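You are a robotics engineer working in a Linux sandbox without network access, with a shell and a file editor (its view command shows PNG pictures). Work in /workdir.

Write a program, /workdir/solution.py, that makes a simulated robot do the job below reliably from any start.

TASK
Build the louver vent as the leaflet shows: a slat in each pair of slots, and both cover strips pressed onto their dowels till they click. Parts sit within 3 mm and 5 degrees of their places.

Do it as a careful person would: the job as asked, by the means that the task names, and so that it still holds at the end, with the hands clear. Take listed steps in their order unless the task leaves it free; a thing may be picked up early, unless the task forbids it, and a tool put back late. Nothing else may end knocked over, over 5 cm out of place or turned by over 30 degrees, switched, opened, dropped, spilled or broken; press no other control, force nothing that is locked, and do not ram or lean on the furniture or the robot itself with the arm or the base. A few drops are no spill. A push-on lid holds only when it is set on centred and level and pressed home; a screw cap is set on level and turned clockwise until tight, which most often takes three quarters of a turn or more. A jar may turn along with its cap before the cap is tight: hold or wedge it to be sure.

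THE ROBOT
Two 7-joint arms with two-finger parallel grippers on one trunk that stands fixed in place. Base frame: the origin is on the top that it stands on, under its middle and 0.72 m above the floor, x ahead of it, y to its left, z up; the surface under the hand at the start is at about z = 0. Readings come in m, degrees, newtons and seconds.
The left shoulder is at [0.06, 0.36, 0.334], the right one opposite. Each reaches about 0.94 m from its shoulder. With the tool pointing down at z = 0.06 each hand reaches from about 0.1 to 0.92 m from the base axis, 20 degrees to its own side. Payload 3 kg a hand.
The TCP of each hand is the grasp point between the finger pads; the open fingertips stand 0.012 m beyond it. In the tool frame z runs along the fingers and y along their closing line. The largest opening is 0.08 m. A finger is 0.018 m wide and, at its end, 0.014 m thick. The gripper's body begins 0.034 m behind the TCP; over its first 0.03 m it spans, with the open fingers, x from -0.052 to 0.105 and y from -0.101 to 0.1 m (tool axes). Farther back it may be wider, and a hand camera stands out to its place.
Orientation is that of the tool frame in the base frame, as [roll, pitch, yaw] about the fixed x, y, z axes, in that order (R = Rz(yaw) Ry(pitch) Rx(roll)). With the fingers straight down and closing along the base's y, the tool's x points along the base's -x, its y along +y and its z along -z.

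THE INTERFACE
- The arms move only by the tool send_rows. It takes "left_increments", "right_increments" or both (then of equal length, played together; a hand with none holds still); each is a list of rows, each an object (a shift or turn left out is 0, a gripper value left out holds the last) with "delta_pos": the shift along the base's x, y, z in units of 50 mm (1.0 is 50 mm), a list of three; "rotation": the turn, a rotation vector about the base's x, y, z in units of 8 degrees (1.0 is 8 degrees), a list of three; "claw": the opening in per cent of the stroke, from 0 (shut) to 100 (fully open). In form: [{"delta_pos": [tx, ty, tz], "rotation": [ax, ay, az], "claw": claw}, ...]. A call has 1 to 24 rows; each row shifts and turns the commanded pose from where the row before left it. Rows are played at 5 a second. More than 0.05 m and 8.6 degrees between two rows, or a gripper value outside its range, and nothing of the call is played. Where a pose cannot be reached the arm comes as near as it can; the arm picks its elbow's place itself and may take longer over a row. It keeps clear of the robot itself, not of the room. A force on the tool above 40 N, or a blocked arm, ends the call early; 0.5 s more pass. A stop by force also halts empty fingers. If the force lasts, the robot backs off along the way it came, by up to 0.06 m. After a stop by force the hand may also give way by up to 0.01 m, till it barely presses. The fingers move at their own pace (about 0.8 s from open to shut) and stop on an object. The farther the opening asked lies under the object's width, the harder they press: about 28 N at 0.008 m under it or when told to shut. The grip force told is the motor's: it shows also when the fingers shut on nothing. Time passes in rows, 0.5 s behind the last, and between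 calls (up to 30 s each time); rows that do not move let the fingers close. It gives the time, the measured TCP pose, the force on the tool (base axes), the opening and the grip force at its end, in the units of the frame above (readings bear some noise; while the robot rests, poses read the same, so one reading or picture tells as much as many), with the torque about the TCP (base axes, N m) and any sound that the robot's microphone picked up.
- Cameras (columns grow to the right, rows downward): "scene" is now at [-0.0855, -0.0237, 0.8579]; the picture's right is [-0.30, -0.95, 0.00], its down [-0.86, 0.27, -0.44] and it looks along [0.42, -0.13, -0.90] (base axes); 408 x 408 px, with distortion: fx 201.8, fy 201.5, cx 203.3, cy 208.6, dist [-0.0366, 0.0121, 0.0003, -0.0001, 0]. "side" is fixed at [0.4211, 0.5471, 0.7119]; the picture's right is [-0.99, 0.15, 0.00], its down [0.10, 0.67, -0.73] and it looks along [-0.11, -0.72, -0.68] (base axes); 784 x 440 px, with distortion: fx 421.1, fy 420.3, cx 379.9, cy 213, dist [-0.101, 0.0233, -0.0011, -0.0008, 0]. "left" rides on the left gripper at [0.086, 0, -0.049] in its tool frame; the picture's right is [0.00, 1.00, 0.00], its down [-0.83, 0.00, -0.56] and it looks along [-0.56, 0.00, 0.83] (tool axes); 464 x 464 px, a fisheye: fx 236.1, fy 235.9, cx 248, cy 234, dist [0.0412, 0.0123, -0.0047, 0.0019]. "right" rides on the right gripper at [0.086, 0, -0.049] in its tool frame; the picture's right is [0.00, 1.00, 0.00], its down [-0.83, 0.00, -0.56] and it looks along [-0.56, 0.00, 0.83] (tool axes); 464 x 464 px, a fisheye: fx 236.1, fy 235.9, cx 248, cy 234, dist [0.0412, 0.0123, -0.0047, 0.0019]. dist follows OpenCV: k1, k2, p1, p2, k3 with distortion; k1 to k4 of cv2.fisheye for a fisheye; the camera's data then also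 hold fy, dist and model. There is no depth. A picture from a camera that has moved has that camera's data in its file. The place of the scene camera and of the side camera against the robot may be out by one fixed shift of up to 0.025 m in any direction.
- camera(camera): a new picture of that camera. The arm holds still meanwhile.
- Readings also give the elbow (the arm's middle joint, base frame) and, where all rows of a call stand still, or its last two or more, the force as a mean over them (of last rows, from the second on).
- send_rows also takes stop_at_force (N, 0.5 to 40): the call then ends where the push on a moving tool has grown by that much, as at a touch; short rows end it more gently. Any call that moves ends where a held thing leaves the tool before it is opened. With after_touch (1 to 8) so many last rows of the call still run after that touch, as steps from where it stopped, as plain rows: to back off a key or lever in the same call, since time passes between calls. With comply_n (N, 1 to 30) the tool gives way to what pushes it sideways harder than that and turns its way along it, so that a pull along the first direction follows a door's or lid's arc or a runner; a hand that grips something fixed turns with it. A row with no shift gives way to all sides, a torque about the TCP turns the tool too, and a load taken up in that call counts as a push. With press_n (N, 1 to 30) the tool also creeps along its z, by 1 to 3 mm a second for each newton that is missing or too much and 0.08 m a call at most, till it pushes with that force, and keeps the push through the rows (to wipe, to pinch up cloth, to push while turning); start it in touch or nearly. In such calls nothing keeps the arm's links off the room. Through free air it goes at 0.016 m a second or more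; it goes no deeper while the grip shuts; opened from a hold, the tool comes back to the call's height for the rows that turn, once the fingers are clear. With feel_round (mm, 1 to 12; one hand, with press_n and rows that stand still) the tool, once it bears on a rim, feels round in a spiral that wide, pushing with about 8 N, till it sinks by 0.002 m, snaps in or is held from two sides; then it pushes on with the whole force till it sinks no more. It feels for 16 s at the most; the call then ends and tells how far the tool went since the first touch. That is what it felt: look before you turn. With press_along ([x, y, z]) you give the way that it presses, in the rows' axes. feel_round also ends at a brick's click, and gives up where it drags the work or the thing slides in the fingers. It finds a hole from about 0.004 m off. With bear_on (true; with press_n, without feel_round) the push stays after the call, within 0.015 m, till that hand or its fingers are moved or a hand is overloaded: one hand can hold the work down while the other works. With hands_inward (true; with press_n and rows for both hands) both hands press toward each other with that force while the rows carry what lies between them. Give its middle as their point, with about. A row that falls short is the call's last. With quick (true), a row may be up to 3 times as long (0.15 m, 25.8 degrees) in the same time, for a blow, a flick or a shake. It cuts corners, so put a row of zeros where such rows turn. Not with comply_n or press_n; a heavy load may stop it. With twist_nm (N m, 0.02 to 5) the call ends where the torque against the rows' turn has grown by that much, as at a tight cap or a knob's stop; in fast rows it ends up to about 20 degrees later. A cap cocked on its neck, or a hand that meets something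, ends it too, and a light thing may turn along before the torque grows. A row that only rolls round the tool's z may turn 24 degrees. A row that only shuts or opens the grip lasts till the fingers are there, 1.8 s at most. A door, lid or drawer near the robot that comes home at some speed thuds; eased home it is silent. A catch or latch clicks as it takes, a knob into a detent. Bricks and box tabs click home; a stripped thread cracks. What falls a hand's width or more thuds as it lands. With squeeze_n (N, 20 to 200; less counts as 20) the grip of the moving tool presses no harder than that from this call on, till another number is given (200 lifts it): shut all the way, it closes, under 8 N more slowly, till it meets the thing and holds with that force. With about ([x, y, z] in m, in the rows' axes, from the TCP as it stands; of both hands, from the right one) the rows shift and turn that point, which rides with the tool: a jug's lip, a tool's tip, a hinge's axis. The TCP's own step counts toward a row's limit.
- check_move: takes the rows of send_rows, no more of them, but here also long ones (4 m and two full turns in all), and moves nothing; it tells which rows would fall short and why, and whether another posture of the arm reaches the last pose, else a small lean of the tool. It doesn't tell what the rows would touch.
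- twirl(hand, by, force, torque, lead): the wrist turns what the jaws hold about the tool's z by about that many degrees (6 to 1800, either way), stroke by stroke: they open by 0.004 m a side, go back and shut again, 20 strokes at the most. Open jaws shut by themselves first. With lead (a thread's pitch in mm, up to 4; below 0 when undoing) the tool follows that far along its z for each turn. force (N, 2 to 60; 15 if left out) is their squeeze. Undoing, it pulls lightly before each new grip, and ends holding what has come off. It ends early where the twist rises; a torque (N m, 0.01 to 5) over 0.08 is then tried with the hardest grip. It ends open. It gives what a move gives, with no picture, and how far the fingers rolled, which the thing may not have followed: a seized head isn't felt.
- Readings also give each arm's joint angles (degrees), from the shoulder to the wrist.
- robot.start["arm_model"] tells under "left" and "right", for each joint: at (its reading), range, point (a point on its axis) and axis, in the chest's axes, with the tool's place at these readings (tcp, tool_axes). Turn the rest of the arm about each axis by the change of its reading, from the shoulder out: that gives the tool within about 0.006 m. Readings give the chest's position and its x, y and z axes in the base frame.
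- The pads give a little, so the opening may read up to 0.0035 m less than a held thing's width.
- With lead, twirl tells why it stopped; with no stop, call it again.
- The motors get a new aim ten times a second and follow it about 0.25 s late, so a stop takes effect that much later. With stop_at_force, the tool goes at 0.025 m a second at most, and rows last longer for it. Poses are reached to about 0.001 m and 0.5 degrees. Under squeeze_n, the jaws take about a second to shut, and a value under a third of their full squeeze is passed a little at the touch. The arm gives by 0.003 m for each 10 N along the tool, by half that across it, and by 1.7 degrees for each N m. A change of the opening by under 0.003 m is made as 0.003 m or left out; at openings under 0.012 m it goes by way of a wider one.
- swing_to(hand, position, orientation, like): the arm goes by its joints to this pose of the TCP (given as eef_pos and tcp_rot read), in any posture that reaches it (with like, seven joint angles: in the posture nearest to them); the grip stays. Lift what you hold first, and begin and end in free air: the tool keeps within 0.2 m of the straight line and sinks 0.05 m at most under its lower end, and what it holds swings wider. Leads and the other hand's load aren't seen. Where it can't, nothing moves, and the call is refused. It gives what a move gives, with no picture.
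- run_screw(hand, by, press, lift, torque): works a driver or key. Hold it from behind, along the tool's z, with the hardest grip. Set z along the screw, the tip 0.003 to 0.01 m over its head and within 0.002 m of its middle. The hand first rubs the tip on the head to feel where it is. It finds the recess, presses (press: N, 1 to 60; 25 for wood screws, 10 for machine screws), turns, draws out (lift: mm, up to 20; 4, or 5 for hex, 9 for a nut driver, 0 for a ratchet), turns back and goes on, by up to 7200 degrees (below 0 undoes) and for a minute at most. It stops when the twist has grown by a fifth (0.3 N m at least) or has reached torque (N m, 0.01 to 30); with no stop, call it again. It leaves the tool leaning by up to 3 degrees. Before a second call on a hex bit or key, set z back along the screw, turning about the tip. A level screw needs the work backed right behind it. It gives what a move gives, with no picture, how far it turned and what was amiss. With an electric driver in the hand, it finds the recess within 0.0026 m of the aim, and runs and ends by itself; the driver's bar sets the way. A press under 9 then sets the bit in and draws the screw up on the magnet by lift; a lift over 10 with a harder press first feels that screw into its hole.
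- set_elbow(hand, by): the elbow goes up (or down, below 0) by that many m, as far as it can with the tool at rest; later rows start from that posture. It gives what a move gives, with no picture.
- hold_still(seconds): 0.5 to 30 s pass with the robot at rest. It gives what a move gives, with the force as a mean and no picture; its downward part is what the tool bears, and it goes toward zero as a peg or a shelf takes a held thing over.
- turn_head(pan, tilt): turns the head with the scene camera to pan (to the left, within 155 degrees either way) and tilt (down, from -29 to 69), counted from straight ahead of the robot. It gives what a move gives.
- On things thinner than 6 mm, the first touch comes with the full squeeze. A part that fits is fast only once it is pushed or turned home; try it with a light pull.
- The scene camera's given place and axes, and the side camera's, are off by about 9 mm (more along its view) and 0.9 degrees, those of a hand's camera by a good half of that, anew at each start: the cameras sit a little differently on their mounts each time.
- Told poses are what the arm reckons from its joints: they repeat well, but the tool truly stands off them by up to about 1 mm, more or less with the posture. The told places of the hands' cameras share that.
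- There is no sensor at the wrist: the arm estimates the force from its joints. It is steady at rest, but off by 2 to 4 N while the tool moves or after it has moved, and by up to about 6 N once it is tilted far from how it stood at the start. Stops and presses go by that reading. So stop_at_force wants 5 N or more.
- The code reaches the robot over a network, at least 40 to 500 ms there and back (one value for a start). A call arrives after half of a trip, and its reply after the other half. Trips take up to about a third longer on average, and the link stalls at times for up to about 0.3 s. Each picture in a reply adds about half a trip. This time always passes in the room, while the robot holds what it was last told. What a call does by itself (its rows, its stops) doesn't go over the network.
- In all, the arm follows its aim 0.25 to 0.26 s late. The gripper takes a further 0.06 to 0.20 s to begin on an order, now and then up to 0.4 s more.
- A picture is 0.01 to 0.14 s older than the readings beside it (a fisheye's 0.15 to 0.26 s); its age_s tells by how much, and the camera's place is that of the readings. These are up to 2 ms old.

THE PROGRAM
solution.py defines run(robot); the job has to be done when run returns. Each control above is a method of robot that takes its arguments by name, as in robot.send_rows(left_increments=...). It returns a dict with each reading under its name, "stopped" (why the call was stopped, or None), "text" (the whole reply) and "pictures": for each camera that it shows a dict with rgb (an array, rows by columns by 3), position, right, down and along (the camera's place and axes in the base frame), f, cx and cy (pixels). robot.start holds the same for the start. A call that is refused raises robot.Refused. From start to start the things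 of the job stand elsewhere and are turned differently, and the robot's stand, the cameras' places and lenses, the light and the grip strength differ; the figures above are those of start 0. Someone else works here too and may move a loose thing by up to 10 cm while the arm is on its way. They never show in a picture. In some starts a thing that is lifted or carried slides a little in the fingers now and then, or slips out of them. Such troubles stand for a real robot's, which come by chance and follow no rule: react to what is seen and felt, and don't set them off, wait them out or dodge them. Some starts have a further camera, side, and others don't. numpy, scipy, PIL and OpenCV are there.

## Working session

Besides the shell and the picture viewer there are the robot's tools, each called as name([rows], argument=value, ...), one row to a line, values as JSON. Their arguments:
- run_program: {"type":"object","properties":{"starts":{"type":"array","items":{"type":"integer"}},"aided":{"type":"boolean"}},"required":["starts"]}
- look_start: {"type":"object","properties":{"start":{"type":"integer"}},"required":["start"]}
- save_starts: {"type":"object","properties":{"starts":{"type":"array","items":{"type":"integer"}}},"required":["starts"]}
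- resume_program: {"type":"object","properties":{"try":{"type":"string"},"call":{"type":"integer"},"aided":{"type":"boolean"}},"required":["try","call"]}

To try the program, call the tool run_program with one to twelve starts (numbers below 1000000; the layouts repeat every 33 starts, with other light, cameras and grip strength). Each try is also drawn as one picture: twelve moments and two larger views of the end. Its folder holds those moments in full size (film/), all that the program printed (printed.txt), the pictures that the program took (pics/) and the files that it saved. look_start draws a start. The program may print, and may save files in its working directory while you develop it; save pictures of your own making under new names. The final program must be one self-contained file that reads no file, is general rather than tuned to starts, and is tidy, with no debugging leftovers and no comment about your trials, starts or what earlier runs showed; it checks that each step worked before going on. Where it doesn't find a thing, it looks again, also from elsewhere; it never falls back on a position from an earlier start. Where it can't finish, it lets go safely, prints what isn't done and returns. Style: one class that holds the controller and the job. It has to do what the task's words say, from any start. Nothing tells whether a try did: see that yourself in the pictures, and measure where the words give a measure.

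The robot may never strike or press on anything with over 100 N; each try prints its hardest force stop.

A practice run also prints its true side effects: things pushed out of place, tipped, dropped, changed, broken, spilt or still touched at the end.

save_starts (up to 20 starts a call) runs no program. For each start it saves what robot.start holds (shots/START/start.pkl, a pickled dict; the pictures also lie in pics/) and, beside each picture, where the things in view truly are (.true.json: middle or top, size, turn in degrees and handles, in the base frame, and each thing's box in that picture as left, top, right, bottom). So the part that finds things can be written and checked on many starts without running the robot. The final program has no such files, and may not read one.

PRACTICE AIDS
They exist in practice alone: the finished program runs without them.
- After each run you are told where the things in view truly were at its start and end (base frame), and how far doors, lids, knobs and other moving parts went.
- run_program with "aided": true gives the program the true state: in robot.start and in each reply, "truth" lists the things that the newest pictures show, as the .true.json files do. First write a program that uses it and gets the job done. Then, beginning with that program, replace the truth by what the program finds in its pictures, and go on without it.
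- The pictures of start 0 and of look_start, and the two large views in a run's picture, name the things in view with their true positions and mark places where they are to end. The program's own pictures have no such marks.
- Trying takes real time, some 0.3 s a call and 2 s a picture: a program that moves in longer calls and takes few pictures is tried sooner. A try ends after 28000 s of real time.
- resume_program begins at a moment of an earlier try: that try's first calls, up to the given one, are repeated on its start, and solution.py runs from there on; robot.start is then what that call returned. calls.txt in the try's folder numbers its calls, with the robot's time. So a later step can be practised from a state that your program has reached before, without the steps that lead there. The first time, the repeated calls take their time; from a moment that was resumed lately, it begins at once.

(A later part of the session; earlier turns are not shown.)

```bash
cd /workdir; cat src/30_arm.py
```

```text
class LouverJob:
    """Drives both arms and their cameras through the job."""

    def __init__(self, robot):
        self.robot = robot
        self.state = robot.start
        self.aim = {hand: self.tool(hand) for hand in HANDS}
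        self.arm = {hand: self.read_arm(hand) for hand in HANDS}
        self.mount = {hand: self.read_mount(hand) for hand in HANDS}
        self.parked, self.heard, self.bench_colour = set(), "", {}
        self.frame, self.frames, self.bench, self.leaflet = None, {}, None, None
        self.slats, self.strips, self.grooves, self.empty, self.covers = [], [], [], list(range(SLOTS)), []
        self.lost, self.put_off, self.barred, self.searched, self.tried = None, [], [], [], []
        self.chance = np.random.default_rng(0)

    # ---------------------------------------------------------------- the arms' reach

    def read_arm(self, hand):
        model, chest = self.state["arm_model"][hand], np.array(self.state["chest position"])
        axes, points = np.array(model["axis"]), np.array(model["point"]) + chest
        return SimpleNamespace(
            at=np.array(model["at"]), limits=np.array(model["range"]), points=points, shoulder=points[0],
            axes=axes / np.linalg.norm(axes, axis=1, keepdims=True),
            tool=rigid(np.array(model["tool_axes"]), model["tcp"] + chest))

    def read_mount(self, hand):
        picture = self.state["pictures"][hand]
        camera = rigid([picture["right"], picture["down"], picture["along"]], picture["position"])
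        return inv(self.tool(hand)) @ camera

    def forward(self, hand, joints):
        """The tool's pose and its Jacobian at these joint angles."""
        arm, pose, points, axes = self.arm[hand], np.eye(4), [], []
        turns = Rotation.from_rotvec(arm.axes * (joints - arm.at)[:, None], degrees=True).as_matrix()
        for point, axis, rotation in zip(arm.points, arm.axes, turns):
            points.append(carry(pose, point))
            axes.append(pose[:3, :3] @ axis)
            step = shift(*(point - rotation @ point))
            step[:3, :3] = rotation
            pose = pose @ step
        pose, axes = pose @ arm.tool, np.array(axes)
        return pose, np.vstack([np.cross(axes, pose[:3, 3] - points).T, 0.3 * axes.T])

    def posture(self, hand, pose):
        """The joint angles that reach a pose with the elbow upright, or None."""
        arm = self.arm[hand]
        joints = np.array([0.0, 10.0, 0.0, 125.0, 0.0, 45.0, 0.0])
        joints[0] = arm.axes[0, 2] * heading(pose[:3, 3] - arm.shoulder)
        start = self.forward(hand, joints)[0]
        joints[6] = -arm.axes[0, 2] * (heading(pose[:3, 0]) - heading(start[:3, 0]))
        middle = arm.limits[6].mean()
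        joints[6] = (joints[6] - middle + 180) % 360 - 180 + middle
        for _ in range(25):
            reached, jacobian = self.forward(hand, joints)
            move, rotation = between(reached, pose)
            error = np.r_[move, 0.3 * np.radians(rotation)]
            if np.linalg.norm(error) < 0.001:
                return joints
            jacobian[:, 2] = 0
            step = np.degrees(jacobian.T @ np.linalg.solve(jacobian @ jacobian.T + 1e-4 * np.eye(6), error))
            joints = joints + step / max(1.0, np.abs(step).max() / 20)
        return None

    def strain(self, hand, *poses):
        """0 for poses in easy reach, about 1 at the edge of it, infinite beyond it or against the robot."""
        worst, limits = 0.0, self.arm[hand].limits
        for pose in poses:
            body = carry(pose, BODY_POINTS)
            if (np.hypot(body[:, 0], body[:, 1]) < np.where(body[:, 2] < 0.09, 0.056, 0.03)).any():
                return math.inf
            if any((np.linalg.norm((body - arm.shoulder)[:, :2], axis=1) < 0.106).any() for arm in self.arm.values()):
                return math.inf
            joints = self.posture(hand, pose)
            if joints is None:
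                return math.inf
            room, wanted = np.minimum(joints - limits[:, 0], limits[:, 1] - joints), np.array([30, 20, 30, 14, 40, 30, 35])
            stretched, wrist_straight = (55 - joints[3]) / 30, (14 - joints[5]) / 20
            forearm = np.linspace(self.arm[hand].shoulder, carry(pose, (0, 0, -0.21)), 20)
            round_trunk = min(0.9, (0.13 - np.hypot(forearm[:, 0], forearm[:, 1]).min()) / 0.07)
            worst = max(worst, np.max((wanted - room) / (0.85 * wanted)), stretched, wrist_straight, round_trunk)
        return worst if worst < 1 else math.inf

    # ---------------------------------------------------------------- moving

    def tool(self, hand):
        return shift(*self.state[hand + "_eef_pos"]) @ turn("xyz", self.state[hand + "_tcp_rot"])

    def opening(self, hand):
        return self.state[hand + "_opening"]

    @staticmethod
    def rows(start, poses, step, angle):
        rows = []
        for pose in poses:
            move, rotation = between(start, pose)
            count = max(1, math.ceil(max(np.linalg.norm(move) / step, np.linalg.norm(rotation) / angle)))
            rows += [{"delta_pos": (move / count / 0.05).tolist(), "rotation": (rotation / count / 8).tolist()}
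                     for _ in range(count)]
            start = pose
        return rows

    def note(self, reply):
        self.state = reply
        self.heard += str(reply.get("heard") or "")

    def send(self, hand, rows, **options):
        try:
            self.note(self.robot.send_rows(**{hand + "_increments": rows}, **options))
        except self.robot.Refused as reason:
            self.state = {**self.state, "stopped": str(reason)}

    def arrived(self, hand, aim):
        distance, rotation = apart(self.tool(hand), aim)
        there = not self.state["stopped"] and distance < 0.008 and rotation < 3
        self.aim[hand] = aim if there else self.tool(hand)
        self.parked.discard(hand)
        return there

    def move(self, hand, *poses, step=0.03, angle=7.5, **options):
        """Goes through the poses in straight lines; tells whether the last one was reached."""
        rows = self.rows(self.aim[hand], poses, step, angle)
        for first in range(0, len(rows), 24):
            batch, aim = rows[first:first + 24], self.aim[hand]
            for row in batch:
                aim = stepped(aim, np.multiply(row["delta_pos"], 0.05), np.multiply(row["rotation"], 8))
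            self.send(hand, batch, **options)
            if not self.arrived(hand, aim):
                return False
        return True

    def swing(self, hand, pose):
        """Goes to a pose by the joints, with the elbow upright."""
        joints = self.posture(hand, pose)
        if joints is None:
            return False
        orientation = Rotation.from_matrix(pose[:3, :3]).as_euler("xyz", degrees=True)
        try:
            self.note(self.robot.swing_to(
                hand=hand, position=pose[:3, 3].tolist(), orientation=orientation.tolist(), like=joints.tolist()))
        except self.robot.Refused:
            return False
        return self.arrived(hand, pose)

    def settle(self, hand, pose, tolerance=0.0004):
        """Goes to a pose in free air and trims it until the arm reads it; each try comes in along the tool."""
        aim = pose
        for _ in range(4):
            self.move(hand, aim @ shift(z=-0.004), aim, aim, step=0.015)
            move, rotation = between(self.tool(hand), pose)
            blocked = np.linalg.norm(move) > 0.003
            if blocked or np.linalg.norm((move @ pose[:3, :3])[:2]) < tolerance and np.linalg.norm(rotation) < 0.2:
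                break
            aim = stepped(aim, 0.7 * move, 0.7 * rotation)

    def grip(self, hand, opening):
        self.send(hand, [{"claw": opening / 0.0008}])

    @staticmethod
    def other(hand):
        return HANDS[1 - HANDS.index(hand)]

    def gate(self, hand, pose, height=SWING):
        """The pose above this one from which the hand moves clear of the parts, the trunk and the leaflet."""
        pose = at_height(pose, max(pose[2, 3], height))
        if self.frame is None or pose[2, 3] > 0.3:
            return pose
        beyond = (pose[:3, 3] - self.frame[:3, 3]) @ self.away()
        back = max(beyond, 0) if np.hypot(*pose[:2, 3]) > 0.25 else np.hypot(*pose[:2, 3]) - 0.25
        gate = shift(*-back * self.away()) @ pose
        return gate if self.strain(hand, gate) < math.inf else pose

    def away(self):
        """The direction across the frame that leads away from the robot."""
        return self.frame[:3, 1] * np.sign(self.frame[:3, 1] @ self.frame[:3, 3])

    def withdraw(self, hand, height=SWING):
        here, gate = self.aim[hand], self.gate(hand, self.aim[hand], height)
        return apart(here, gate)[0] < 0.002 or self.move(hand, at_height(here, gate[2, 3]), gate)

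    def travel(self, hand, goal):
        """Swings across the bench to a goal, with the other arm out of the way."""
        self.park(self.other(hand))
        self.withdraw(hand)
        gate = self.gate(hand, goal)
        if not (self.swing(hand, gate) or self.swing(hand, halfway(self.aim[hand], gate)) and self.swing(hand, gate)):
            return False
        return apart(gate, goal)[0] < 0.001 or self.move(hand, at_height(goal, gate[2, 3]), goal)

    def sweep(self, hand, grip, goal):
        """Takes a held part straight to a goal; it turns about its own middle, the way round that the wrist can follow."""
        start, joints = self.aim[hand] @ grip, self.posture(hand, goal @ inv(grip))
        if joints is None:
            return False
        change, yaw = joints - self.state[hand + "_joint angles"], heading(goal[:, 0]) - heading(start[:, 0])
        yaw += 360 * round((self.arm[hand].axes[0, 2] * (change[0] - change[6]) - yaw) / 360)
        move, tilt = between(start, stepped(goal, 0, (0, 0, -yaw)))
        shares = np.linspace(0, 1, 2 + int(abs(yaw) / 21))[1:]
        return self.move(hand, *(stepped(stepped(start, t * move, t * tilt), 0, (0, 0, t * yaw)) @ inv(grip) for t in shares))

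    def bring(self, plan, *places):
        """Carries the held part low over the places and down to the last one; tells whether it got there."""
        hand, tool = plan.hand, inv(plan.grip)
        self.park(self.other(hand))
        if not self.withdraw(hand, CARRY):
            return False
        if all(self.sweep(hand, plan.grip, raised(place, max(CARRY - (place @ tool)[2, 3], 0))) for place in places):
            return apart(self.aim[hand], places[-1] @ tool)[0] < 0.001 or self.move(hand, places[-1] @ tool)
        return plan.size != STRIP and self.opening(hand) > 0.003 and self.travel(hand, places[-1] @ tool)

    def bear(self, hand, rows, force, **options):
        """Pushes down with a force through the rows."""
        self.send(hand, rows, press_n=force, press_along=[0, 0, -1], **options)
        self.aim[hand] = self.tool(hand)

    def lift_off(self, hand):
        """Takes the push away and lifts the hand clear."""
        for _ in range(2):
            self.move(hand, raised(self.aim[hand], 0.03), step=0.035)
            self.aim[hand] = self.tool(hand)
            if not self.state["stopped"]:
                break

    def park(self, hand):
        """Raises a hand to where it is out of the other's way and its camera sees the bench."""
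        if hand not in self.parked:
            x, y, _ = self.arm[hand].shoulder
            pose = shift(x + 0.28, y, 0.50) @ DOWN @ turn("y", 20)
            self.withdraw(hand)
            if self.swing(hand, pose) or self.move(hand, raised(self.aim[hand], 0.15)) and self.swing(hand, pose):
                self.parked.add(hand)
```

```bash
cd /workdir; cat src/40_vision.py
```

```text
    # ---------------------------------------------------------------- pictures

    def look(self, hand):
        """A new picture from a hand, once that has stood still for longer than a picture is old."""
        self.send(hand, [{}])
        picture = self.robot.camera(camera=hand)["pictures"][hand]
        return self.develop(hand, picture, self.tool(hand), self.opening(hand))

    def develop(self, hand, picture, tool, opening):
        """Maps of how red (like the bench), brown (like a slat) and light a picture is, and of what the hand leaves in sight."""
        view = SimpleNamespace(hand=hand, tool=tool, lens=picture, rgb=picture["rgb"].astype(np.float32))
        rows, columns = np.indices(view.rgb.shape[:2])
        across, down = (columns - picture["cx"]) / picture["f"], (rows - picture["cy"]) / picture["fy"]
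        view.clear = ((np.hypot(across, down) < 1.07) & (down < 0.70 - 0.23 * across ** 2)).astype(np.uint8)
        for side in (-1, 1):
            for near, far, top, bottom in ((0.0, 0.016, -0.007, 0.012), (0.008, 0.029, -0.040, -0.006)):
                corners = list(itertools.product((-0.01, 0.01), side * (opening / 2 + np.array([near, far])), (top, bottom)))
                self.hide(view, carry(tool, corners))
        r, g, b = np.log(cv2.GaussianBlur(view.rgb, (0, 0), 0.7) + 6).transpose(2, 0, 1)
        red, brown = r - 2 * g + b, g - b
        if hand not in self.bench_colour:
            bench = (view.clear > 0) & (red > np.percentile(red[view.clear > 0], 75))
            self.bench_colour[hand] = np.median(red[bench]), np.median(brown[bench])
        bench_red, bench_brown = self.bench_colour[hand]
        view.red, view.brown, view.light = 1 + (red - bench_red) / 0.45, (brown - bench_brown) / 0.35, g
        view.tone = np.dstack([0.5 * view.red, 0.7 * view.brown, view.light])
        return view

    def hide(self, view, corners):
        outline = cv2.convexHull(np.round(self.project(view, corners)).astype(np.int32))
        cv2.fillConvexPoly(view.clear, outline, 0)
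        cv2.polylines(view.clear, [outline], True, 0, 5)

    def camera(self, view):
        return view.tool @ self.mount[view.hand]

    def project(self, view, points, camera=None):
        local = carry(inv(self.camera(view) if camera is None else camera), points)
        radius = np.hypot(local[..., 0], local[..., 1]) + 1e-12
        angle, lens = np.arctan2(radius, local[..., 2]), view.lens
        bent = angle * np.polyval([*lens["dist"][::-1], 1], np.minimum(angle, 1.4) ** 2)
        return local[..., :2] * (bent / radius)[..., None] * (lens["f"], lens["fy"]) + (lens["cx"], lens["cy"])

    @staticmethod
    def sample(image, pixels):
        pixels = pixels.astype(np.float32)
        return cv2.remap(image, pixels[..., 0], pixels[..., 1], cv2.INTER_LINEAR)

    # ---------------------------------------------------------------- finding things by their colours

    def overhead(self, views, centre, size, cell):
        """The views' maps laid out on a level square round a centre; the nearest camera counts most."""
        steps = (np.arange(size) - (size - 1) / 2) * cell
        points = centre + np.stack([*np.meshgrid(steps, steps), np.zeros((size, size))], axis=-1)
        total, weights = 0, 1e-9
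        for view in views:
            pixels = self.project(view, points)
            distance = np.linalg.norm(points - self.camera(view)[:3, 3], axis=-1, keepdims=True)
            weight = self.sample(view.clear, pixels)[..., None] * distance ** -12
            yellow = (cv2.blur(view.brown, (3, 3)) > 1.25) & (view.light > np.median(view.light))
            brown = np.clip(view.brown, 0, 1) * (1 - cv2.dilate(yellow.astype(np.uint8), np.ones((7, 7))))
            maps = [np.clip(view.red, 0, 1), brown, view.light, np.ones_like(view.red)]
            total, weights = total + weight * self.sample(np.dstack(maps), pixels), weights + weight
        return (total / weights).astype(np.float32)

    def search(self, views, centre, reach, cell, angles, score, least, size):
        """Slides and turns a pattern of patches over the overhead maps; gives its best places as (score, pose), apart by size."""
        inner, margin = 2 * round(reach / cell) + 1, round((size[0] / 2 + 0.04) / cell)
        count = inner + 2 * margin
        maps, middle, found = self.overhead(views, centre, count, cell), (count - 1) / 2, []
        for angle in angles:
            turned = cv2.warpAffine(maps, cv2.getRotationMatrix2D((middle, middle), angle, 1), (count, count))

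            @functools.cache
            def means(length, width):
                sums = cv2.split(cv2.blur(turned, tuple(2 * int(side / cell / 2) + 1 for side in (length, width))))
                return [total / (sums[3] + 1e-3) for total in sums[:3]] + [sums[3]]

            def patch(length, width, along=0.0, across=0.0):
                row, column = margin + round(across / cell), margin + round(along / cell)
                red, brown, light, seen = (mean[row:row + inner, column:column + inner] for mean in means(length, width))
                return SimpleNamespace(red=red, brown=brown, light=light, seen=seen)

            scores = score(patch)
            for row, column in np.argwhere((scores > least) & (scores == cv2.dilate(scores, np.ones((7, 7))))) + margin:
                if math.hypot(row - middle, column - middle) * cell < reach:
                    place = shift(*centre) @ turn("z", angle) @ shift((column - middle) * cell, (row - middle) * cell)
                    found.append((float(scores[row - margin, column - margin]), place))
        kept = []
        for value, place in sorted(found, key=lambda item: -item[0]):
            if not any((np.abs(carry(inv(other), place[:3, 3])[:2]) < size).all() for _, other in kept):
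                kept.append((value, place))
        return kept

    @staticmethod
    def frame_score(patch):
        sides = [patch(0.32, 0.028, across=s * 0.098) for s in (-1, 1)] + [patch(0.028, 0.18, along=s * 0.168) for s in (-1, 1)]
        inside = patch(0.26, 0.12)
        return inside.red - np.max([side.red + 1 - side.seen for side in sides], axis=0) - np.mean([side.red for side in sides], axis=0)

    @staticmethod
    def leaflet_score(patch):
        third, end = LEAFLET[1] / 3, LEAFLET[1] / 2
        foot = [patch(third, 0.02, along, 0.012).light - patch(third, 0.008, along, -0.008).light for along in (-third, 0, third)]
        ends = [patch(0.02, 0.02, s * (end - 0.015), 0.012).light - patch(0.02, 0.02, s * (end + 0.018), 0.012).light for s in (-1, 1)]
        return np.mean(np.minimum(foot, 1), axis=0) + np.mean(np.minimum(ends, 1), axis=0)

    @staticmethod
    def stand_score(patch):
        parts = [patch(0.07, 0.045, along, across) for along in (-0.035, 0.035) for across in (-0.022, 0.022)]
        return np.min([np.minimum(part.brown, 1 - part.red) * part.seen for part in parts], axis=0)

    @staticmethod
    def strip_score(patch):
        def step(inner, outer):
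            return np.clip(inner.light - outer.light, -0.6, 0.6) * np.minimum(inner.seen, outer.seen)

        thirds = []
        for along in (-0.105, 0.0, 0.105):
            top = patch(0.105, 0.021, along)
            sides = [step(top, patch(0.105, 0.004, along, s * 0.019)) for s in (-1, 1)]
            thirds.append((np.min(sides, axis=0) + np.mean(sides, axis=0)) / 2 - 0.5 * top.brown - top.red)
        ends = [step(patch(0.012, 0.018, s * 0.152), patch(0.012, 0.018, s * 0.169)) for s in (-1, 1)]
        return (np.min(thirds, axis=0) + np.mean(thirds, axis=0)) / 2 + 0.3 * np.sum(ends, axis=0)

    @staticmethod
    def slat_score(patch):
        def wood(p):
            return np.exp(p.light) * p.brown

        top = patch(0.15, 0.004)
        level = wood(top) + 5
        ridge = [1 - wood(patch(0.15, 0.002, across=s * 0.006)) / level for s in (-1, 1)]
        tips = [(wood(patch(0.008, 0.004, s * 0.072)) - wood(patch(0.008, 0.004, s * 0.084))) / level for s in (-1, 1)]
        brown = np.min([patch(0.05, 0.004, along).brown for along in (-0.05, 0.0, 0.05)], axis=0)
        return np.minimum(brown, 0.8) * (np.min(ridge, axis=0) + np.mean(ridge, axis=0) + np.clip(tips, -1, 1).mean(axis=0))

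    @staticmethod
    def lying_score(size, patch):
        def step(inner, outer):
            return np.minimum(np.abs(inner.light - outer.light) + np.abs(inner.brown - outer.brown) + outer.red - inner.red, 0.6)

        x, y = size[0] / 2, size[1] / 2
        steps = [step(*(patch(0.6 * x, 0.004, along * x, s * (y + gap)) for gap in (-0.006, 0.005)))
                 for along in (-0.65, 0, 0.65) for s in (-1, 1)]
        steps += [step(*(patch(0.004, y, s * (x + gap)) for gap in (-0.01, 0.008))) for s in (-1, 1)]
        middle = patch(1.8 * x, y)
        off_colour = np.maximum(0.6 - middle.brown if size == FLAT else middle.brown - 0.3, 0)
        return (np.mean(steps, axis=0) - middle.red - off_colour) * middle.seen

    # ---------------------------------------------------------------- measuring things by their edges

    @staticmethod
    def edge(start, end, count, inward):
        """Points of a straight edge, each with the edge's direction and the side on which the part lies."""
        start, along = np.array(start, float), np.subtract(end, start)
        return [(start + along * (i + 0.5) / count, along / np.linalg.norm(along), inward) for i in range(count)]

    def frame_edges(self):
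        (x_out, y_out), (x_in, y_in), z, edges = FRAME_OUT, FRAME_IN, FRAME_TOP, []
        for s in (-1, 1):
            edges += self.edge((s * x_out, -y_out, z), (s * x_out, y_out, z), 30, (-s, 0, 0))
            edges += self.edge((-x_out, s * y_out, z), (x_out, s * y_out, z), 50, (0, -s, 0))
            edges += self.edge((s * x_in, -y_in, z), (s * x_in, y_in, z), 25, (s, 0, 0))
            for slot in range(SLOTS):
                high = FIRST_MOUTH - slot * SLOT_PITCH + MOUTH / 2
                low = high - MOUTH
                edges += self.edge((low - 0.002, s * y_in, z), (high - SLOT_PITCH + 0.002, s * y_in, z), 4, (0, s, 0))
                edges += self.edge((low + 0.0015, s * SLOT_BACK, z), (low + 0.005, s * SLOT_BACK, z), 2, (0, s, 0))
                for x, side in ((low, -1), (high, 1)):
                    edges += self.edge((x, s * (y_in + 0.002), z), (x, s * (SLOT_BACK - 0.002), z), 2, (side, 0, 0))
        return np.array(edges)

    def strip_edges(self):
        x, y, edges = STRIP[0] / 2, STRIP[1] / 2, []
        for s in (-1, 1):
            edges += self.edge((-x, s * y, 0), (x, s * y, 0), 60, (0, -s, 0))
        for angle in np.linspace(0, 2 * np.pi, 24, endpoint=False):
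            out = np.array([math.cos(angle), math.sin(angle), 0])
            edges.append((HOLE / 2 * out + (DOWEL_X, 0, 0), (-out[1], out[0], 0), out))
        return np.array(edges)

    def outline(self, view, pose, size, counts=(12, 50)):
        """The outline of a chamfered part, as a view shows it at this pose."""
        eye, edges = carry(inv(pose), self.camera(view)[:3, 3]), []
        for (axis, count), s in itertools.product(enumerate(counts), (-1, 1)):
            half, out, along = size[axis] / 2, s * np.eye(3)[axis], np.eye(3)[1 - axis] * (size[1 - axis] / 2 - CHAMFER)
            corners = (half - CHAMFER, 0), (half, CHAMFER), (half, size[2] - CHAMFER), (half - CHAMFER, size[2])
            reach, depth = max(corners, key=lambda corner: math.atan2(corner[0] - eye @ out, corner[1] - eye[2]))
            middle = reach * out + (0, 0, depth)
            edges += self.edge(middle - along, middle + along, count, -out)
        return np.array(edges)

    def near_outline(self, view, pose, size):
        """The outline of a part without the end that lies away from the camera."""
        edges = self.outline(view, pose, size)
        return edges[edges[:, 2, 0] <= 0]

    def contrast(self, view, poses, edges, reach):
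        """How much the colour changes within reach (pixels) across each edge point, for each of many poses."""
        points, along = (edges[:, k] @ poses[:, :3, :3].transpose(0, 2, 1) for k in (0, 1))
        points = points + poses[:, None, :3, 3]
        at = self.project(view, points)
        normals = (self.project(view, points + 1e-4 * along) - at)[..., ::-1] * (1, -1)
        normals *= reach / (np.linalg.norm(normals, axis=2, keepdims=True) + 1e-12)
        change = self.sample(view.tone, at + normals) - self.sample(view.tone, at - normals)
        return np.linalg.norm(change, axis=2) * self.sample(view.clear, at)

    def trace(self, view, image, pixels, normals, spans):
        """How far along its normal from each pixel the image steps up most, and whether it does so clearly."""
        steps = np.arange(-2 * math.ceil(spans.max()) - 7, 2 * math.ceil(spans.max()) + 8) / 2
        line, sideways = pixels[:, None] + steps[:, None] * normals[:, None], (normals[:, ::-1] * (1, -1))[:, None]

        def rise(picture):
            profile = sum(self.sample(picture, line + k * sideways) for k in (-1, 0, 1)) / 3
            return profile[:, 4:] - profile[:, :-4]

        kind, colour, steps = rise(image), np.linalg.norm(rise(view.rgb), axis=2), steps[2:-2]
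        clear = self.sample(view.clear, line)[:, 2:-2]
        best = np.argmax(kind * clear * np.exp(-(steps / spans[:, None]) ** 4), axis=1)
        colour = colour * (np.abs(steps - steps[best][:, None]) < 2.1)
        weight = np.maximum(colour - 0.6 * colour.max(axis=1, keepdims=True), 0) + 1e-9
        return (weight * steps).sum(axis=1) / weight.sum(axis=1), kind[np.arange(len(best)), best] > 0.06

    def fit(self, views, edges, channel, pose, doubt, mount_doubt=(0, 0)):
        """Moves a pose, by about its doubt (3 shifts, 3 turns), till the edges lie on steps of a channel in the views.

        Gives the pose, the change of the camera's mount and the share of the edges in sight that were met:
        of those along the model or of those across it, whichever is less.
        """
        scale = np.r_[doubt[:3], np.radians(doubt[3:]), [mount_doubt[0]] * 3, [math.radians(mount_doubt[1])] * 3]
        change, met = np.zeros(12), 0.0

        def pixels(view, points, values):
            return self.project(view, carry(pose @ nudge((values * scale)[:6]), points), self.camera(view) @ nudge((values * scale)[6:]))

        for trust in (1.0, 0.7, 0.45, 0.3, 0.15, 0.07, 0.0, 0.0):
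            found = []
            for view in views:
                points, along, inward = edges[self.sample(view.clear, pixels(view, edges[:, 0], change)[None])[0] > 0].transpose(1, 0, 2)
                if not len(points):
                    continue
                at = pixels(view, points, change)
                normals = (pixels(view, points + 1e-4 * along, change) - at)[:, ::-1] * (1, -1)
                normals *= np.sign(((pixels(view, points + 1e-4 * inward, change) - at) * normals).sum(axis=1, keepdims=True))
                normals /= np.linalg.norm(normals, axis=1, keepdims=True) + 1e-12
                slopes = np.stack([((pixels(view, points, change + 0.01 * unit) - at) * normals).sum(axis=1) * 100 for unit in np.eye(12)], axis=1)
                spans = np.minimum(2.5 + 2.5 * trust * np.linalg.norm(slopes, axis=1), 70)
                misses, good = self.trace(view, channel[0] * view.brown + channel[1] * view.light, at, normals, spans)
                found.append(np.column_stack([slopes, misses, spans, good, np.abs(inward[:, 0]) > 0.5]))
            if not found:
                break
            table = np.concatenate(found)
            slopes, (misses, spans, good, across), step = table[:, :12], table[:, 12:].T, np.zeros(12)
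            for _ in range(8):
                weights = 0.1 * good / ((spans / 8) ** 2 + (misses - slopes @ step) ** 2)
                step = np.linalg.solve(slopes.T * weights @ slopes + np.eye(12), slopes.T * weights @ misses - change)
            hits = good * (np.abs(misses - slopes @ step) < 0.9)
            change, met = change + step, min(hits @ group / max(group.sum(), 6) for group in (across, 1 - across))
        return SimpleNamespace(pose=pose @ nudge((change * scale)[:6]), met=met, mount=nudge((change * scale)[6:]))

    def likeness(self, views, poses, size, reach):
        """How well each of many like poses of a lying part agrees with the views: steps all round it, plain wood within."""
        face = np.array(list(itertools.product(np.linspace(-0.47, 0.47, 9) * size[0], np.array([-0.38, 0, 0.38]) * size[1], [0])))
        points, scores = face @ poses[:, :3, :3].transpose(0, 2, 1) + poses[:, None, :3, 3], []
        for view in views:
            edges, pixels = self.outline(view, poses[0], size, (4, 12)), self.project(view, points)
            seen = self.sample(view.clear, self.project(view, carry(poses[0], edges[:, 0]))[None]).reshape(-1, 4).all(axis=1)
            if seen.sum() < 5:
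                continue
            steps = np.minimum(self.contrast(view, poses, edges, reach), 0.6).reshape(len(poses), -1, 4).mean(axis=2)[:, seen]
            tones = self.sample(view.tone, pixels[:, self.sample(view.clear, pixels[:1])[0] > 0])
            uneven = np.linalg.norm((tones - np.median(tones, axis=1, keepdims=True)) * (1, 1, 0.5), axis=2)
            red, brown = tones[..., 0] / 0.5, tones[..., 1] / 0.7
            off_colour = np.maximum(red - 0.3, 0) + np.maximum(0.5 - brown if size == FLAT else brown - 0.35, 0)
            scores.append(steps.mean(axis=1) + 0.5 * steps.min(axis=1) - (uneven + off_colour).mean(axis=1))
        sunk = np.minimum(points[..., 2].min(axis=1) - size[2] / 2, 0)
        return sum(scores) / max(len(scores), 2) + 50 * sunk

    def climb(self, views, size, pose):
        """The likest pose of a lying part near a rough one, as (likeness, pose), by ever finer random trials."""
        poses = pose[None]
        for spread in np.geomspace(1, 0.04, 12):
            steps = self.chance.normal(size=(250, 6)) * spread * (0.006, 0.004, 0.01, 0.3, 0.015 / size[0], 0.005 / size[0])
            trials = np.concatenate([poses, poses[self.chance.integers(len(poses), size=len(steps))] @ nudge(steps)])
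            scores = self.likeness(views, trials, size, 1.2 + 4 * spread)
            poses = trials[np.argsort(-scores)[:12]]
        return float(scores.max()), poses[0]
```

```bash
cd /workdir; sed -n 1,380p src/50_job.py
```

```text
    # ---------------------------------------------------------------- knowing the bench

    def survey(self):
        """Pictures of the whole bench from both raised hands."""
        for hand in HANDS * 2:
            self.park(hand)
        return [self.look(hand) for hand in HANDS]

    def second_look(self, hand):
        """A picture of the bench from over its middle."""
        self.travel(hand, shift(0.36, self.arm[hand].shoulder[1] / 4, 0.42) @ DOWN @ turn("y", 20))
        return self.look(hand)

    def find_frame(self, views):
        for hand in (None, *HANDS):
            if hand:
                views = [self.second_look(hand)]
            for _, place in self.search(views, (0.35, 0, 0.025), 0.5, 0.005, range(0, 180, 4), self.frame_score, 0.45, (0.3, 0.2)):
                return at_height(place, 0)
        raise GiveUp("the frame was not found")

    def know_frame(self, views=None):
        """Finds the frame and measures it with each hand, unless its place is known."""
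        if not self.frames:
            self.frame = self.find_frame(views or self.survey())
            for hand in HANDS * 3:
                if hand not in self.frames:
                    self.calibrate(hand)
        if not self.frames:
            raise GiveUp("the frame could not be measured")

    def calibrate(self, hand):
        """Measures the frame, and how the camera sits on the hand, from several sides."""
        ahead = shift(*self.frame[:3, 3]) @ turn("z", heading(self.away()))
        side, views = np.sign(self.arm[hand].shoulder[1]), []
        for x, y, z, yaw, roll in ((0, 0, 0.24, 0, 0), (0, 0.05, 0.14, -40, 0), (0, -0.05, 0.14, 40, 0), (0, 0.07, 0.125, 0, -25)):
            pose = ahead @ shift(x, side * y, z) @ turn("z", side * yaw + self.chance.uniform(-5, 5)) @ turn("x", side * roll) @ DOWN @ turn("y", 10)
            if self.strain(hand, pose) < math.inf and self.travel(hand, pose):
                views.append(self.look(hand))
        angles, mount = heading(self.frame[:, 0]) + np.arange(-6, 7), self.mount[hand]
        found = views and self.search(views[:1], carry(self.frame, (0, 0, 0.025)), 0.05, 0.002, angles, self.frame_score, 0.3, (0.3, 0.2))
        if found:
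            fit = max((self.align(views, mount, at_height(found[0][1], 0) @ turn("z", flip)) for flip in (0, 180)), key=lambda f: f.met)
            self.mount[hand] = fit.mount if fit.met > 0.72 else mount
            if fit.met > 0.72:
                self.frame = self.frames[hand] = fit.pose

    def align(self, views, mount, place):
        """Fits the frame from a rough place, and the camera's mount along with it."""
        hand, edges = views[0].hand, self.frame_edges()
        self.mount[hand] = mount
        sight = carry(place, (0, 0, FRAME_TOP)) - self.camera(views[0])[:3, 3]
        starts = [shift(*(0.004 * self.away() - depth * sight / sight[2])) @ place for depth in np.arange(-0.02, 0.031, 0.005)]
        fit = max((self.fit(views[:1], edges, PALE, start, (0.004, 0.004, 0.004, 0.7, 0.7, 1)) for start in starts), key=lambda f: f.met)
        self.mount[hand] = inv(views[0].tool) @ raised(self.camera(views[0]), -fit.pose[2, 3])
        for doubt in (0.003, 0.001):
            level = shift(*fit.pose[:2, 3]) @ turn("z", heading(fit.pose[:, 0]))
            fit = self.fit(views, edges, PALE, level, (doubt, doubt, 0.0001, 0.02, 0.02, 100 * doubt), (doubt, 170 * doubt))
            fit.mount = self.mount[hand] = self.mount[hand] @ fit.mount
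        return fit

    def outline_bench(self, views):
        """Finds the bench's outline and the middle of the leaflet's foot, whose x leads away from the robot."""
        behind, angle = self.frame[:3, 3] + 0.15 * self.away(), heading(self.away())
        found = self.search(views, behind, 0.2, 0.004, angle - np.arange(78, 103, 1.5), self.leaflet_score, 0.9, (LEAFLET[1], LEAFLET[0]))
        self.leaflet = found[0][1] @ turn("z", 90) if found else shift(*behind) @ turn("z", angle)
        size, cell, centre = 201, 0.01, np.array([0.35, 0.0, 0.0])
        red = (self.overhead(views, centre, size, cell)[..., 0] > 0.6).astype(np.uint8)
        patches = cv2.findContours(cv2.morphologyEx(red, cv2.MORPH_OPEN, np.ones((3, 3))), cv2.RETR_EXTERNAL, cv2.CHAIN_APPROX_NONE)[0]
        points = np.concatenate([patch for patch in patches if cv2.contourArea(patch) > 100])
        self.bench = ((cv2.convexHull(points) - (size - 1) / 2) * cell + centre[:2]).astype(np.float32)

    def on_bench(self, pose):
        """Whether a place is on the bench, and neither on the frame nor on or behind the leaflet."""
        on_frame = (np.abs(carry(inv(self.frame), pose[:3, 3])[:2]) < (0.2, 0.13)).all()
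        return not on_frame and self.in_sight(pose) and cv2.pointPolygonTest(self.bench, tuple(pose[:2, 3]), True) > 0.02

    def in_sight(self, pose):
        """Whether a place is not covered by the leaflet, as the robot sees it."""
        x, y, _ = carry(inv(self.leaflet), pose[:3, 3])
        return x < -0.01 or abs(y) > LEAFLET[1] / 2 + 0.02 + 0.6 * x

    def list_slats(self, views):
        """Finds the stands, and the slats in each of them with the help of a closer picture."""
        stands = self.search(views, (0.35, 0, 0.035), 0.7, 0.008, range(0, 180, 15), self.stand_score, 0.15, (0.14, 0.14))
        self.slats = []
        for stand in [stand for _, stand in stands if self.on_bench(stand)][:2]:
            centre = at_height(stand, SLAT_TOP)[:3, 3]
            close = self.look_round(centre, [(*self.chance.uniform(-0.015, 0.015, 2), 0.22)])
            least = 0.8 if close else 0.5
            for _, place in self.search(views + close, centre, 0.15, 0.0015, range(0, 180, 3), self.slat_score, least, (0.13, 0.025)):
                if self.on_bench(place) and all(apart(place, known)[0] > 0.025 for known in self.slats):
                    self.slats.append(place @ DOWN)
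        self.grooves += [slat for slat in self.slats if all(apart(slat, groove)[0] > 0.02 for groove in self.grooves)]

    def list_strips(self, views):
        found = self.search(views, (0.3, 0, STRIP[2]), 0.7, 0.004, range(0, 180, 2), self.strip_score, 0.7, (0.3, 0.024))
        self.strips = [place @ DOWN for _, place in found if self.on_bench(place)][:2 - len(self.covers)]

    def search_again(self, parts, lister):
        """Lists parts anew if none is known, from the raised hands and then from over the middle."""
        for hand in (None, *HANDS):
            if not parts():
                lister([self.second_look(hand)] if hand else self.survey())
        return bool(parts())

    def sheets(self):
        """The leaflet's two sides, as boxes (pose, size)."""
        return [(self.leaflet @ shift(x) @ turn("y", lean), (0, *LEAFLET[1:])) for x, lean in ((0, 20), (LEAFLET[0], -20))]

    def solids(self):
        """All that is known to stand on the bench, as boxes (pose, size)."""
        top, (x_out, y_out), (x_in, y_in) = raised(self.frame, FRAME_TOP) @ DOWN, FRAME_OUT, FRAME_IN
        boxes = self.sheets() + [(top @ shift(x, y, -DOWEL[2]), DOWEL) for x in (-DOWEL_X, DOWEL_X) for y in (-DOWEL_Y, DOWEL_Y)]
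        for s in (-1, 1):
            boxes += [(top @ shift(0, s * (y_in + y_out) / 2), (2 * x_out, y_out - y_in, FRAME_TOP)),
                      (top @ shift(s * (x_in + x_out) / 2), (x_out - x_in, 2 * y_in, FRAME_TOP)),
                      (top @ shift(0, s * (y_out + 0.012), 0.016), (2 * x_out + 0.048, 0.024, 0.02)),
                      (top @ shift(s * (x_out + 0.012), 0, 0.016), (0.024, 2 * y_out, 0.02))]
        boxes += [(at_height(groove, z), (0.1, width, z)) for groove in self.grooves for width, z in ((0.04, 0.012), (0.018, 0.024))]
        return boxes + [(slat, SLAT) for slat in self.slats + self.slats_in()] + [(strip, STRIP) for strip in self.strips + self.covers]

    @staticmethod
    def obstacles(part, boxes):
        """Points of the bench and of the boxes that are near a part, without that part itself."""
        points = np.concatenate([block(pose, size) for pose, size in [(shift(*part[:2, 3]), (0.3, 0.3, 0)), *boxes] if pose is not part])
        return points[np.linalg.norm(points - part[:3, 3], axis=1) < 0.26]

    @staticmethod
    def clearance(tool, size, points):
        """The least gap between the points and the hand, as that comes in along its z and shuts on a part."""
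        x, y, z = carry(inv(tool), points).T
        boxes = [(-0.034, 0.034, -1, 0.101, -0.034), (-0.052, 0.105, -1, 0.03, -0.034)]
        boxes += [(-0.009, 0.009, 0.58 * size[1], OPENING[size] / 2 + thickness, reach)
                  for thickness, reach in ((0.0145, FINGERTIP - 0.005), (0.022, -0.006), (0.029, -0.016))]
        return min(np.max([left - x, x - right, inner - np.abs(y), np.abs(y) - outer, z - reach], axis=0).min()
                   for left, right, inner, outer, reach in boxes)

    # ---------------------------------------------------------------- taking a part

    def choose(self, parts, size, places):
        """The easiest way to bring one of the parts to its place: which hand, and where on the part it grips."""
        options, best = [], SimpleNamespace(cost=math.inf)
        for part in parts:
            boxes, room = (self.sheets(), 0.013) if parts is self.slats else (self.solids(), 0.003)
            points = self.obstacles(part, boxes)
            for (rank, grip), flip in itertools.product(GRIPS[size], (0, 180)):
                grasp = part @ turn("z", flip) @ inv(grip)
                gap = self.clearance(grasp, size, points)
                for hand in self.frames if gap > -0.001 else ():
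                    misses = [apart(pose, grasp) for tried, pose in self.barred if tried == hand]
                    effort = rank + 400 * max(room - gap, 0) + 0.2 * (hand in self.parked)
                    effort += 2 * sum(distance < 0.006 and rotation < 5 for distance, rotation in misses)
                    options += [SimpleNamespace(cost=effort + extra + np.dot(apart(grasp @ grip, place), (2, 1 / 150)),
                                                hand=hand, part=part, size=size, grip=grip, grasp=grasp, place=place, groove=None)
                                for extra, place in places(grip, part)]
        for option in sorted(options, key=lambda item: item.cost):
            for pose in (option.grasp, option.place @ inv(option.grip)):
                if option.cost < best.cost:
                    option.cost += self.strain(option.hand, pose, at_height(pose, max(pose[2, 3], SWING)))
            if option.cost < best.cost:
                best = option
        return best if best.cost < math.inf else None

    def holds(self, hand, size):
        return abs(self.opening(hand) - size[1] + 0.001) < 0.003

    def fetch(self, plan, locate=None):
        """Goes over the planned part, measures it if a way to do so is given, and takes it; tells whether it is held."""
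        hand, part = plan.hand, plan.grasp @ plan.grip
        self.barred.append((hand, plan.grasp))
        self.grip(hand, OPENING[plan.size])
        if not self.travel(hand, shift(*-HOVER[plan.size] * part[:3, 2]) @ plan.grasp):
            return False
        if locate and (part := locate(self.look(hand), part)) is None:
            return False
        plan.grasp = part @ inv(plan.grip)
        if not self.take(plan):
            return False
        self.barred, self.tried = [], []
        return True

    def take(self, plan):
        """Comes down on a part, shuts the fingers and lifts it; lets go again if it is not held."""
        hand, size, grasp, back = plan.hand, plan.size, plan.grasp, -plan.part[:3, 2]
        hover, near = shift(*HOVER[size] * back) @ grasp, shift(*0.021 * back) @ grasp
        if self.move(hand, hover) and self.move(hand, near, step=0.005, stop_at_force=10):
            self.settle(hand, near, 0.001)
            self.move(hand, shift(*-0.021 * back) @ self.aim[hand], step=0.005, stop_at_force=10)
        if apart(self.tool(hand), grasp)[0] < 0.0055:
            self.grip(hand, 0)
            out = shift(*0.035 * (self.frame[:3, 0] + self.frame[:3, 2])) if self.dips(size, plan.part) else shift(z=0.02)
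            if self.holds(hand, size) and self.move(hand, out @ self.aim[hand], step=0.005, stop_at_force=10):
                return True
            self.grip(hand, OPENING[size])
        self.move(hand, shift(*0.03 * back) @ self.aim[hand], step=0.015)
        return False

    def dips(self, size, pose):
        """Whether a part reaches down into a slot, so that it can only be drawn out along that."""
        x, y, z = np.abs(carry(inv(self.frame), block(pose, size))).T
        return ((x < FRAME_IN[0]) & (np.abs(y - FRAME_IN[1] - 0.006) < 0.004) & (z < FRAME_TOP - 0.003)).any()

    def measure_held(self, view, size, grip):
        """How a part sits in the fingers; it may have slid, and swung down if it is held off its middle."""
        def measure(pose):
            for doubt in ((0.002, 0.0005, 0.003, 0.3, 0.7 + 50 * abs(grip[0, 3]), 0.4), (0.001, 0.0003, 0.002, 0.2, 0.7, 0.2)):
                edges, channel = (self.strip_edges(), LIGHT) if size == STRIP else (self.near_outline(view, pose, size), BROWN)
                fit = self.fit([view], edges, channel, pose, doubt)
                pose = fit.pose
            return fit

        fit = measure(view.tool @ grip)
        if fit.met < 0.7:
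            pitches = (0, -5, 5) if size == SLAT else np.array([0, 6, 12, 20]) * -np.sign(grip[0, 3])
            slides = itertools.product(pitches, (0, -0.007, 0.007), (0, 0.005, -0.005))
            fit = max((measure(view.tool @ turn("y", pitch) @ grip @ shift(x, 0, z)) for pitch, x, z in slides), key=lambda f: f.met)
        return fit

    def measure_frame(self, view):
        """The frame's pose in a close view; if it is not there, what was known of its place is dropped."""
        known = self.frames[view.hand]
        for cover in self.covers:
            self.hide_part(view, cover, STRIP)
        fit = self.fit([view], self.frame_edges(), PALE, known, (0.0015, 0.0015, 0.001, 0.25, 0.25, 0.3))
        if fit.met < 0.15:
            self.frames = {}
            return None
        return fit.pose if fit.met > 0.4 else known

    def hide_part(self, view, pose, size):
        cuts = np.linspace(-size[0] / 2, size[0] / 2, 13)
        for ends in zip(cuts, cuts[1:]):
            self.hide(view, carry(pose, list(itertools.product(ends, (-size[1] / 2, size[1] / 2), (0, size[2])))))

    def present(self, plan, stage):
        """Shows the held part at stage(grip) until a picture confirms how it sits in the fingers; gives that picture."""
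        for _ in range(4):
            view = self.holds(plan.hand, plan.size) and self.look(plan.hand)
            if not self.holds(plan.hand, plan.size):
                break
            fit, before = self.measure_held(view, plan.size, plan.grip), plan.grip
            if fit.met > 0.35:
                plan.grip = inv(view.tool) @ fit.pose
                distance, rotation = apart(plan.grip, before)
                if distance < 0.006 and rotation < 3:
                    self.hide_part(view, fit.pose, plan.size)
                    return view
            self.move(plan.hand, stage(plan.grip) @ shift(0, *self.chance.uniform(-0.003, 0, 2)) @ inv(plan.grip), step=0.01)
        return None

    def shelves(self, size, grip):
        """Where a held part can be put down on the frame: a strip along its middle, a slat on the near rail."""
        place = shift(*-0.0875 * (size != STRIP) * self.away()) @ raised(self.frame, FRAME_TOP + size[2])
        roll = math.degrees(math.atan2(-grip[1, 2], grip[1, 1]))
        return [place @ turn("z", flip) @ DOWN @ turn("x", roll) for flip in (0, 180)]

    def lay_down(self, plan):
        """Puts a part that is still held down to be taken anew, and notes where to look for it."""
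        hand, tool = plan.hand, inv(plan.grip)
        if self.opening(hand) > 0.003:
            places = self.shelves(plan.size, plan.grip) if plan.groove is None else [plan.groove]
            rest = min(places, key=lambda place: self.strain(hand, place @ tool) + apart(place @ tool, self.aim[hand])[1] / 150)
            if self.bring(plan, raised(rest, 0.035)):
                self.settle(hand, self.aim[hand])
        if self.opening(hand) > 0.003:
            self.move(hand, at_height(self.aim[hand], FINGERTIP), step=0.004, stop_at_force=7)
            self.grip(hand, OPENING[plan.size])
        self.lost = self.tool(hand) @ plan.grip

    # ---------------------------------------------------------------- a part that has got away

    def look_round(self, centre, spots=((0, 0, 0.22), (0, 0.11, 0.16), (-0.09, 0, 0.16), (0, -0.11, 0.16))):
        """Pictures of a place from spots over it; by default from above and from three sides."""
        ahead, views = shift(*centre[:2]) @ turn("z", heading(self.away())), []
        beyond = max((centre - self.frame[:3, 3]) @ self.away(), 0)
        poses = [ahead @ shift(0.06 - beyond + x, y, z) @ DOWN @ turn("y", 20) for x, y, z in spots]
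        hand = min(self.frames, key=lambda h: sum(min(self.strain(h, pose), 3) for pose in poses) + (h in self.parked))
        self.withdraw(hand)
        self.grip(hand, 0.08)
        for pose in poses:
            if self.strain(hand, pose) < math.inf and self.travel(hand, pose):
                views.append(self.look(hand))
        return views

    @staticmethod
    def as_flat(slat):
        """The pose of a slat by one of its faces instead of by its upper edge."""
        return slat @ shift(0, SLAT[1] / 2, SLAT[2] / 2) @ turn("x", 90)

    @staticmethod
    def as_upright(flat):
        """The pose of a leaning or standing slat by its upper edge instead of by one of its faces."""
        return flat @ shift(z=FLAT[2] / 2) @ turn("x", math.copysign(90, flat[2, 1])) @ shift(z=-SLAT[2] / 2)

    @staticmethod
    def coincide(size, a, b, reach):
        """Whether two poses of a lying part are parallel and within a reach along its length, width and height."""
        offset = inv(a @ shift(z=size[2] / 2)) @ b @ shift(z=size[2] / 2)
        return (np.abs(offset[:3, 3]) < reach).all() and abs(offset[0, 0]) > 0.99

    def berths(self):
        """The empty slots and grooves that a slat may fall into."""
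        grooves = [groove for groove in self.grooves if all(apart(groove, slat)[0] > 0.02 for slat in self.slats)]
        return [self.home(self.frame, slot) for slot in self.empty] + grooves

    def berth_of(self, flat):
        """The index of the berth that a slat at this pose stands in, or None."""
        for index, berth in enumerate(map(self.as_flat, self.berths())):
            reach = (0.006, 0.009, 0.004) if index < len(self.empty) else (0.02, 0.009, 0.009)
            if self.coincide(FLAT, berth, flat, reach) and abs(berth[:3, 2] @ flat[:3, 2]) > 0.95:
                return index
        return None

    def accounted_for(self, size, pose):
        """Whether a part at this pose is one that waits where it is known to or is in its place already."""
        if size == STRIP:
            return any(self.coincide(STRIP, strip, pose, (0.06, 0.012, 0.008)) for strip in self.covers + self.strips)
        return any(self.coincide(FLAT, self.as_flat(slat), pose, (0.04, 0.013, 0.011)) for slat in self.slats + self.slats_in())

    def buried(self, size, pose):
        """Whether a part at this pose would pass through other things."""
        core = block(pose @ shift(z=size[2] / 2), (size[0], size[1] - size[2], 0))
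        inside = [(np.abs(carry(inv(box @ shift(z=extent[2] / 2)), core)) < np.divide(extent, 2) - 0.001).all(axis=1)
                  for box, extent in self.solids()]
        return np.any(inside, axis=0).mean() > 0.095

    @staticmethod
    def levelled(size, pose):
        """A pose that is nearly flat on the bench or on the frame, made exactly so."""
        x, y, z = carry(pose, (0, 0, size[2] / 2))
        for floor in (0, FRAME_TOP):
            if abs(z - floor - size[2] / 2) < 0.003 and pose[2, 2] < -0.97 and abs(pose[2, 0]) < 0.05:
                return shift(x, y, floor + size[2]) @ turn("z", heading(pose[:, 0])) @ turn("x", 180)
        return pose

    def attempts(self, size, pose):
        return sum(self.coincide(size, tried, pose, (0.01, 0.01, 0.01)) for tried in self.tried)

    def merit(self, size, likeness, pose):
        """How far a pose is believed to be that of the missing part."""
        if size == FLAT and self.berth_of(pose) is not None:
            return likeness * 1.25
        if self.accounted_for(size, pose) or self.buried(size, pose):
            return 0
        return likeness - 0.05 * self.attempts(size, pose)

    def find_stray(self, size, expected):
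        """The pose of a slat or strip that lies astray near an expected one, or None."""
        centre, seeds = expected[:3, 3], [expected]
        views, score = self.look_round(centre), functools.partial(self.lying_score, size)
        if len(views) > 1:
            for view, z in itertools.product(views[::2], (0.008, 0.028, 0.048)):
                found = self.search([view], (*centre[:2], z), 0.17, 0.002, range(0, 180, 3), score, 0.1, (0.85 * size[0], 0.008))
                seeds += [place @ DOWN for _, place in found[:5]]
            for z in (SLAT[2], SLAT_TOP, FRAME_TOP + SLAT[2]) if size == FLAT else ():
                found = self.search(views[:1], (*centre[:2], z), 0.12, 0.0015, range(0, 180, 3), self.slat_score, 0.42, (0.13, 0.012))
                standing = [self.as_flat(place @ DOWN) for _, place in found]
                seeds += [pose for pose in standing if not self.accounted_for(FLAT, pose)][:2]
            seeds += [self.as_flat(berth) for berth in self.berths() if size == FLAT and apart(berth, expected)[0] < 0.22]
            fits = [self.climb(views, size, seed) for seed in seeds]
            merit, pose = max(((self.merit(size, *fit), fit[1]) for fit in fits), key=lambda item: item[0])
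            if merit > 0.25:
                return self.levelled(size, pose)
        self.searched.append(centre)
        return None

    def suspect_place(self, size):
        """The likeliest place on the whole bench for a missing part, among those not searched yet."""
        score = functools.partial(self.lying_score, size)
        for _, place in self.search(self.survey(), (0.35, 0, 0.02), 0.7, 0.005, range(0, 180, 5), score, 0.05, (0.1, 0.1)):
            centre = place[:3, 3]
            in_sight = self.in_sight(place) and cv2.pointPolygonTest(self.bench, tuple(centre[:2]), False) > 0
            if in_sight and all(np.linalg.norm((centre - other)[:2]) > 0.06 for other in self.searched):
                return place @ DOWN
        raise GiveUp("a part is missing")

    def drag(self, size, pose):
        """Draws a part that the fingers cannot get round into the open, under the shut fingertips; gives its new pose."""
```

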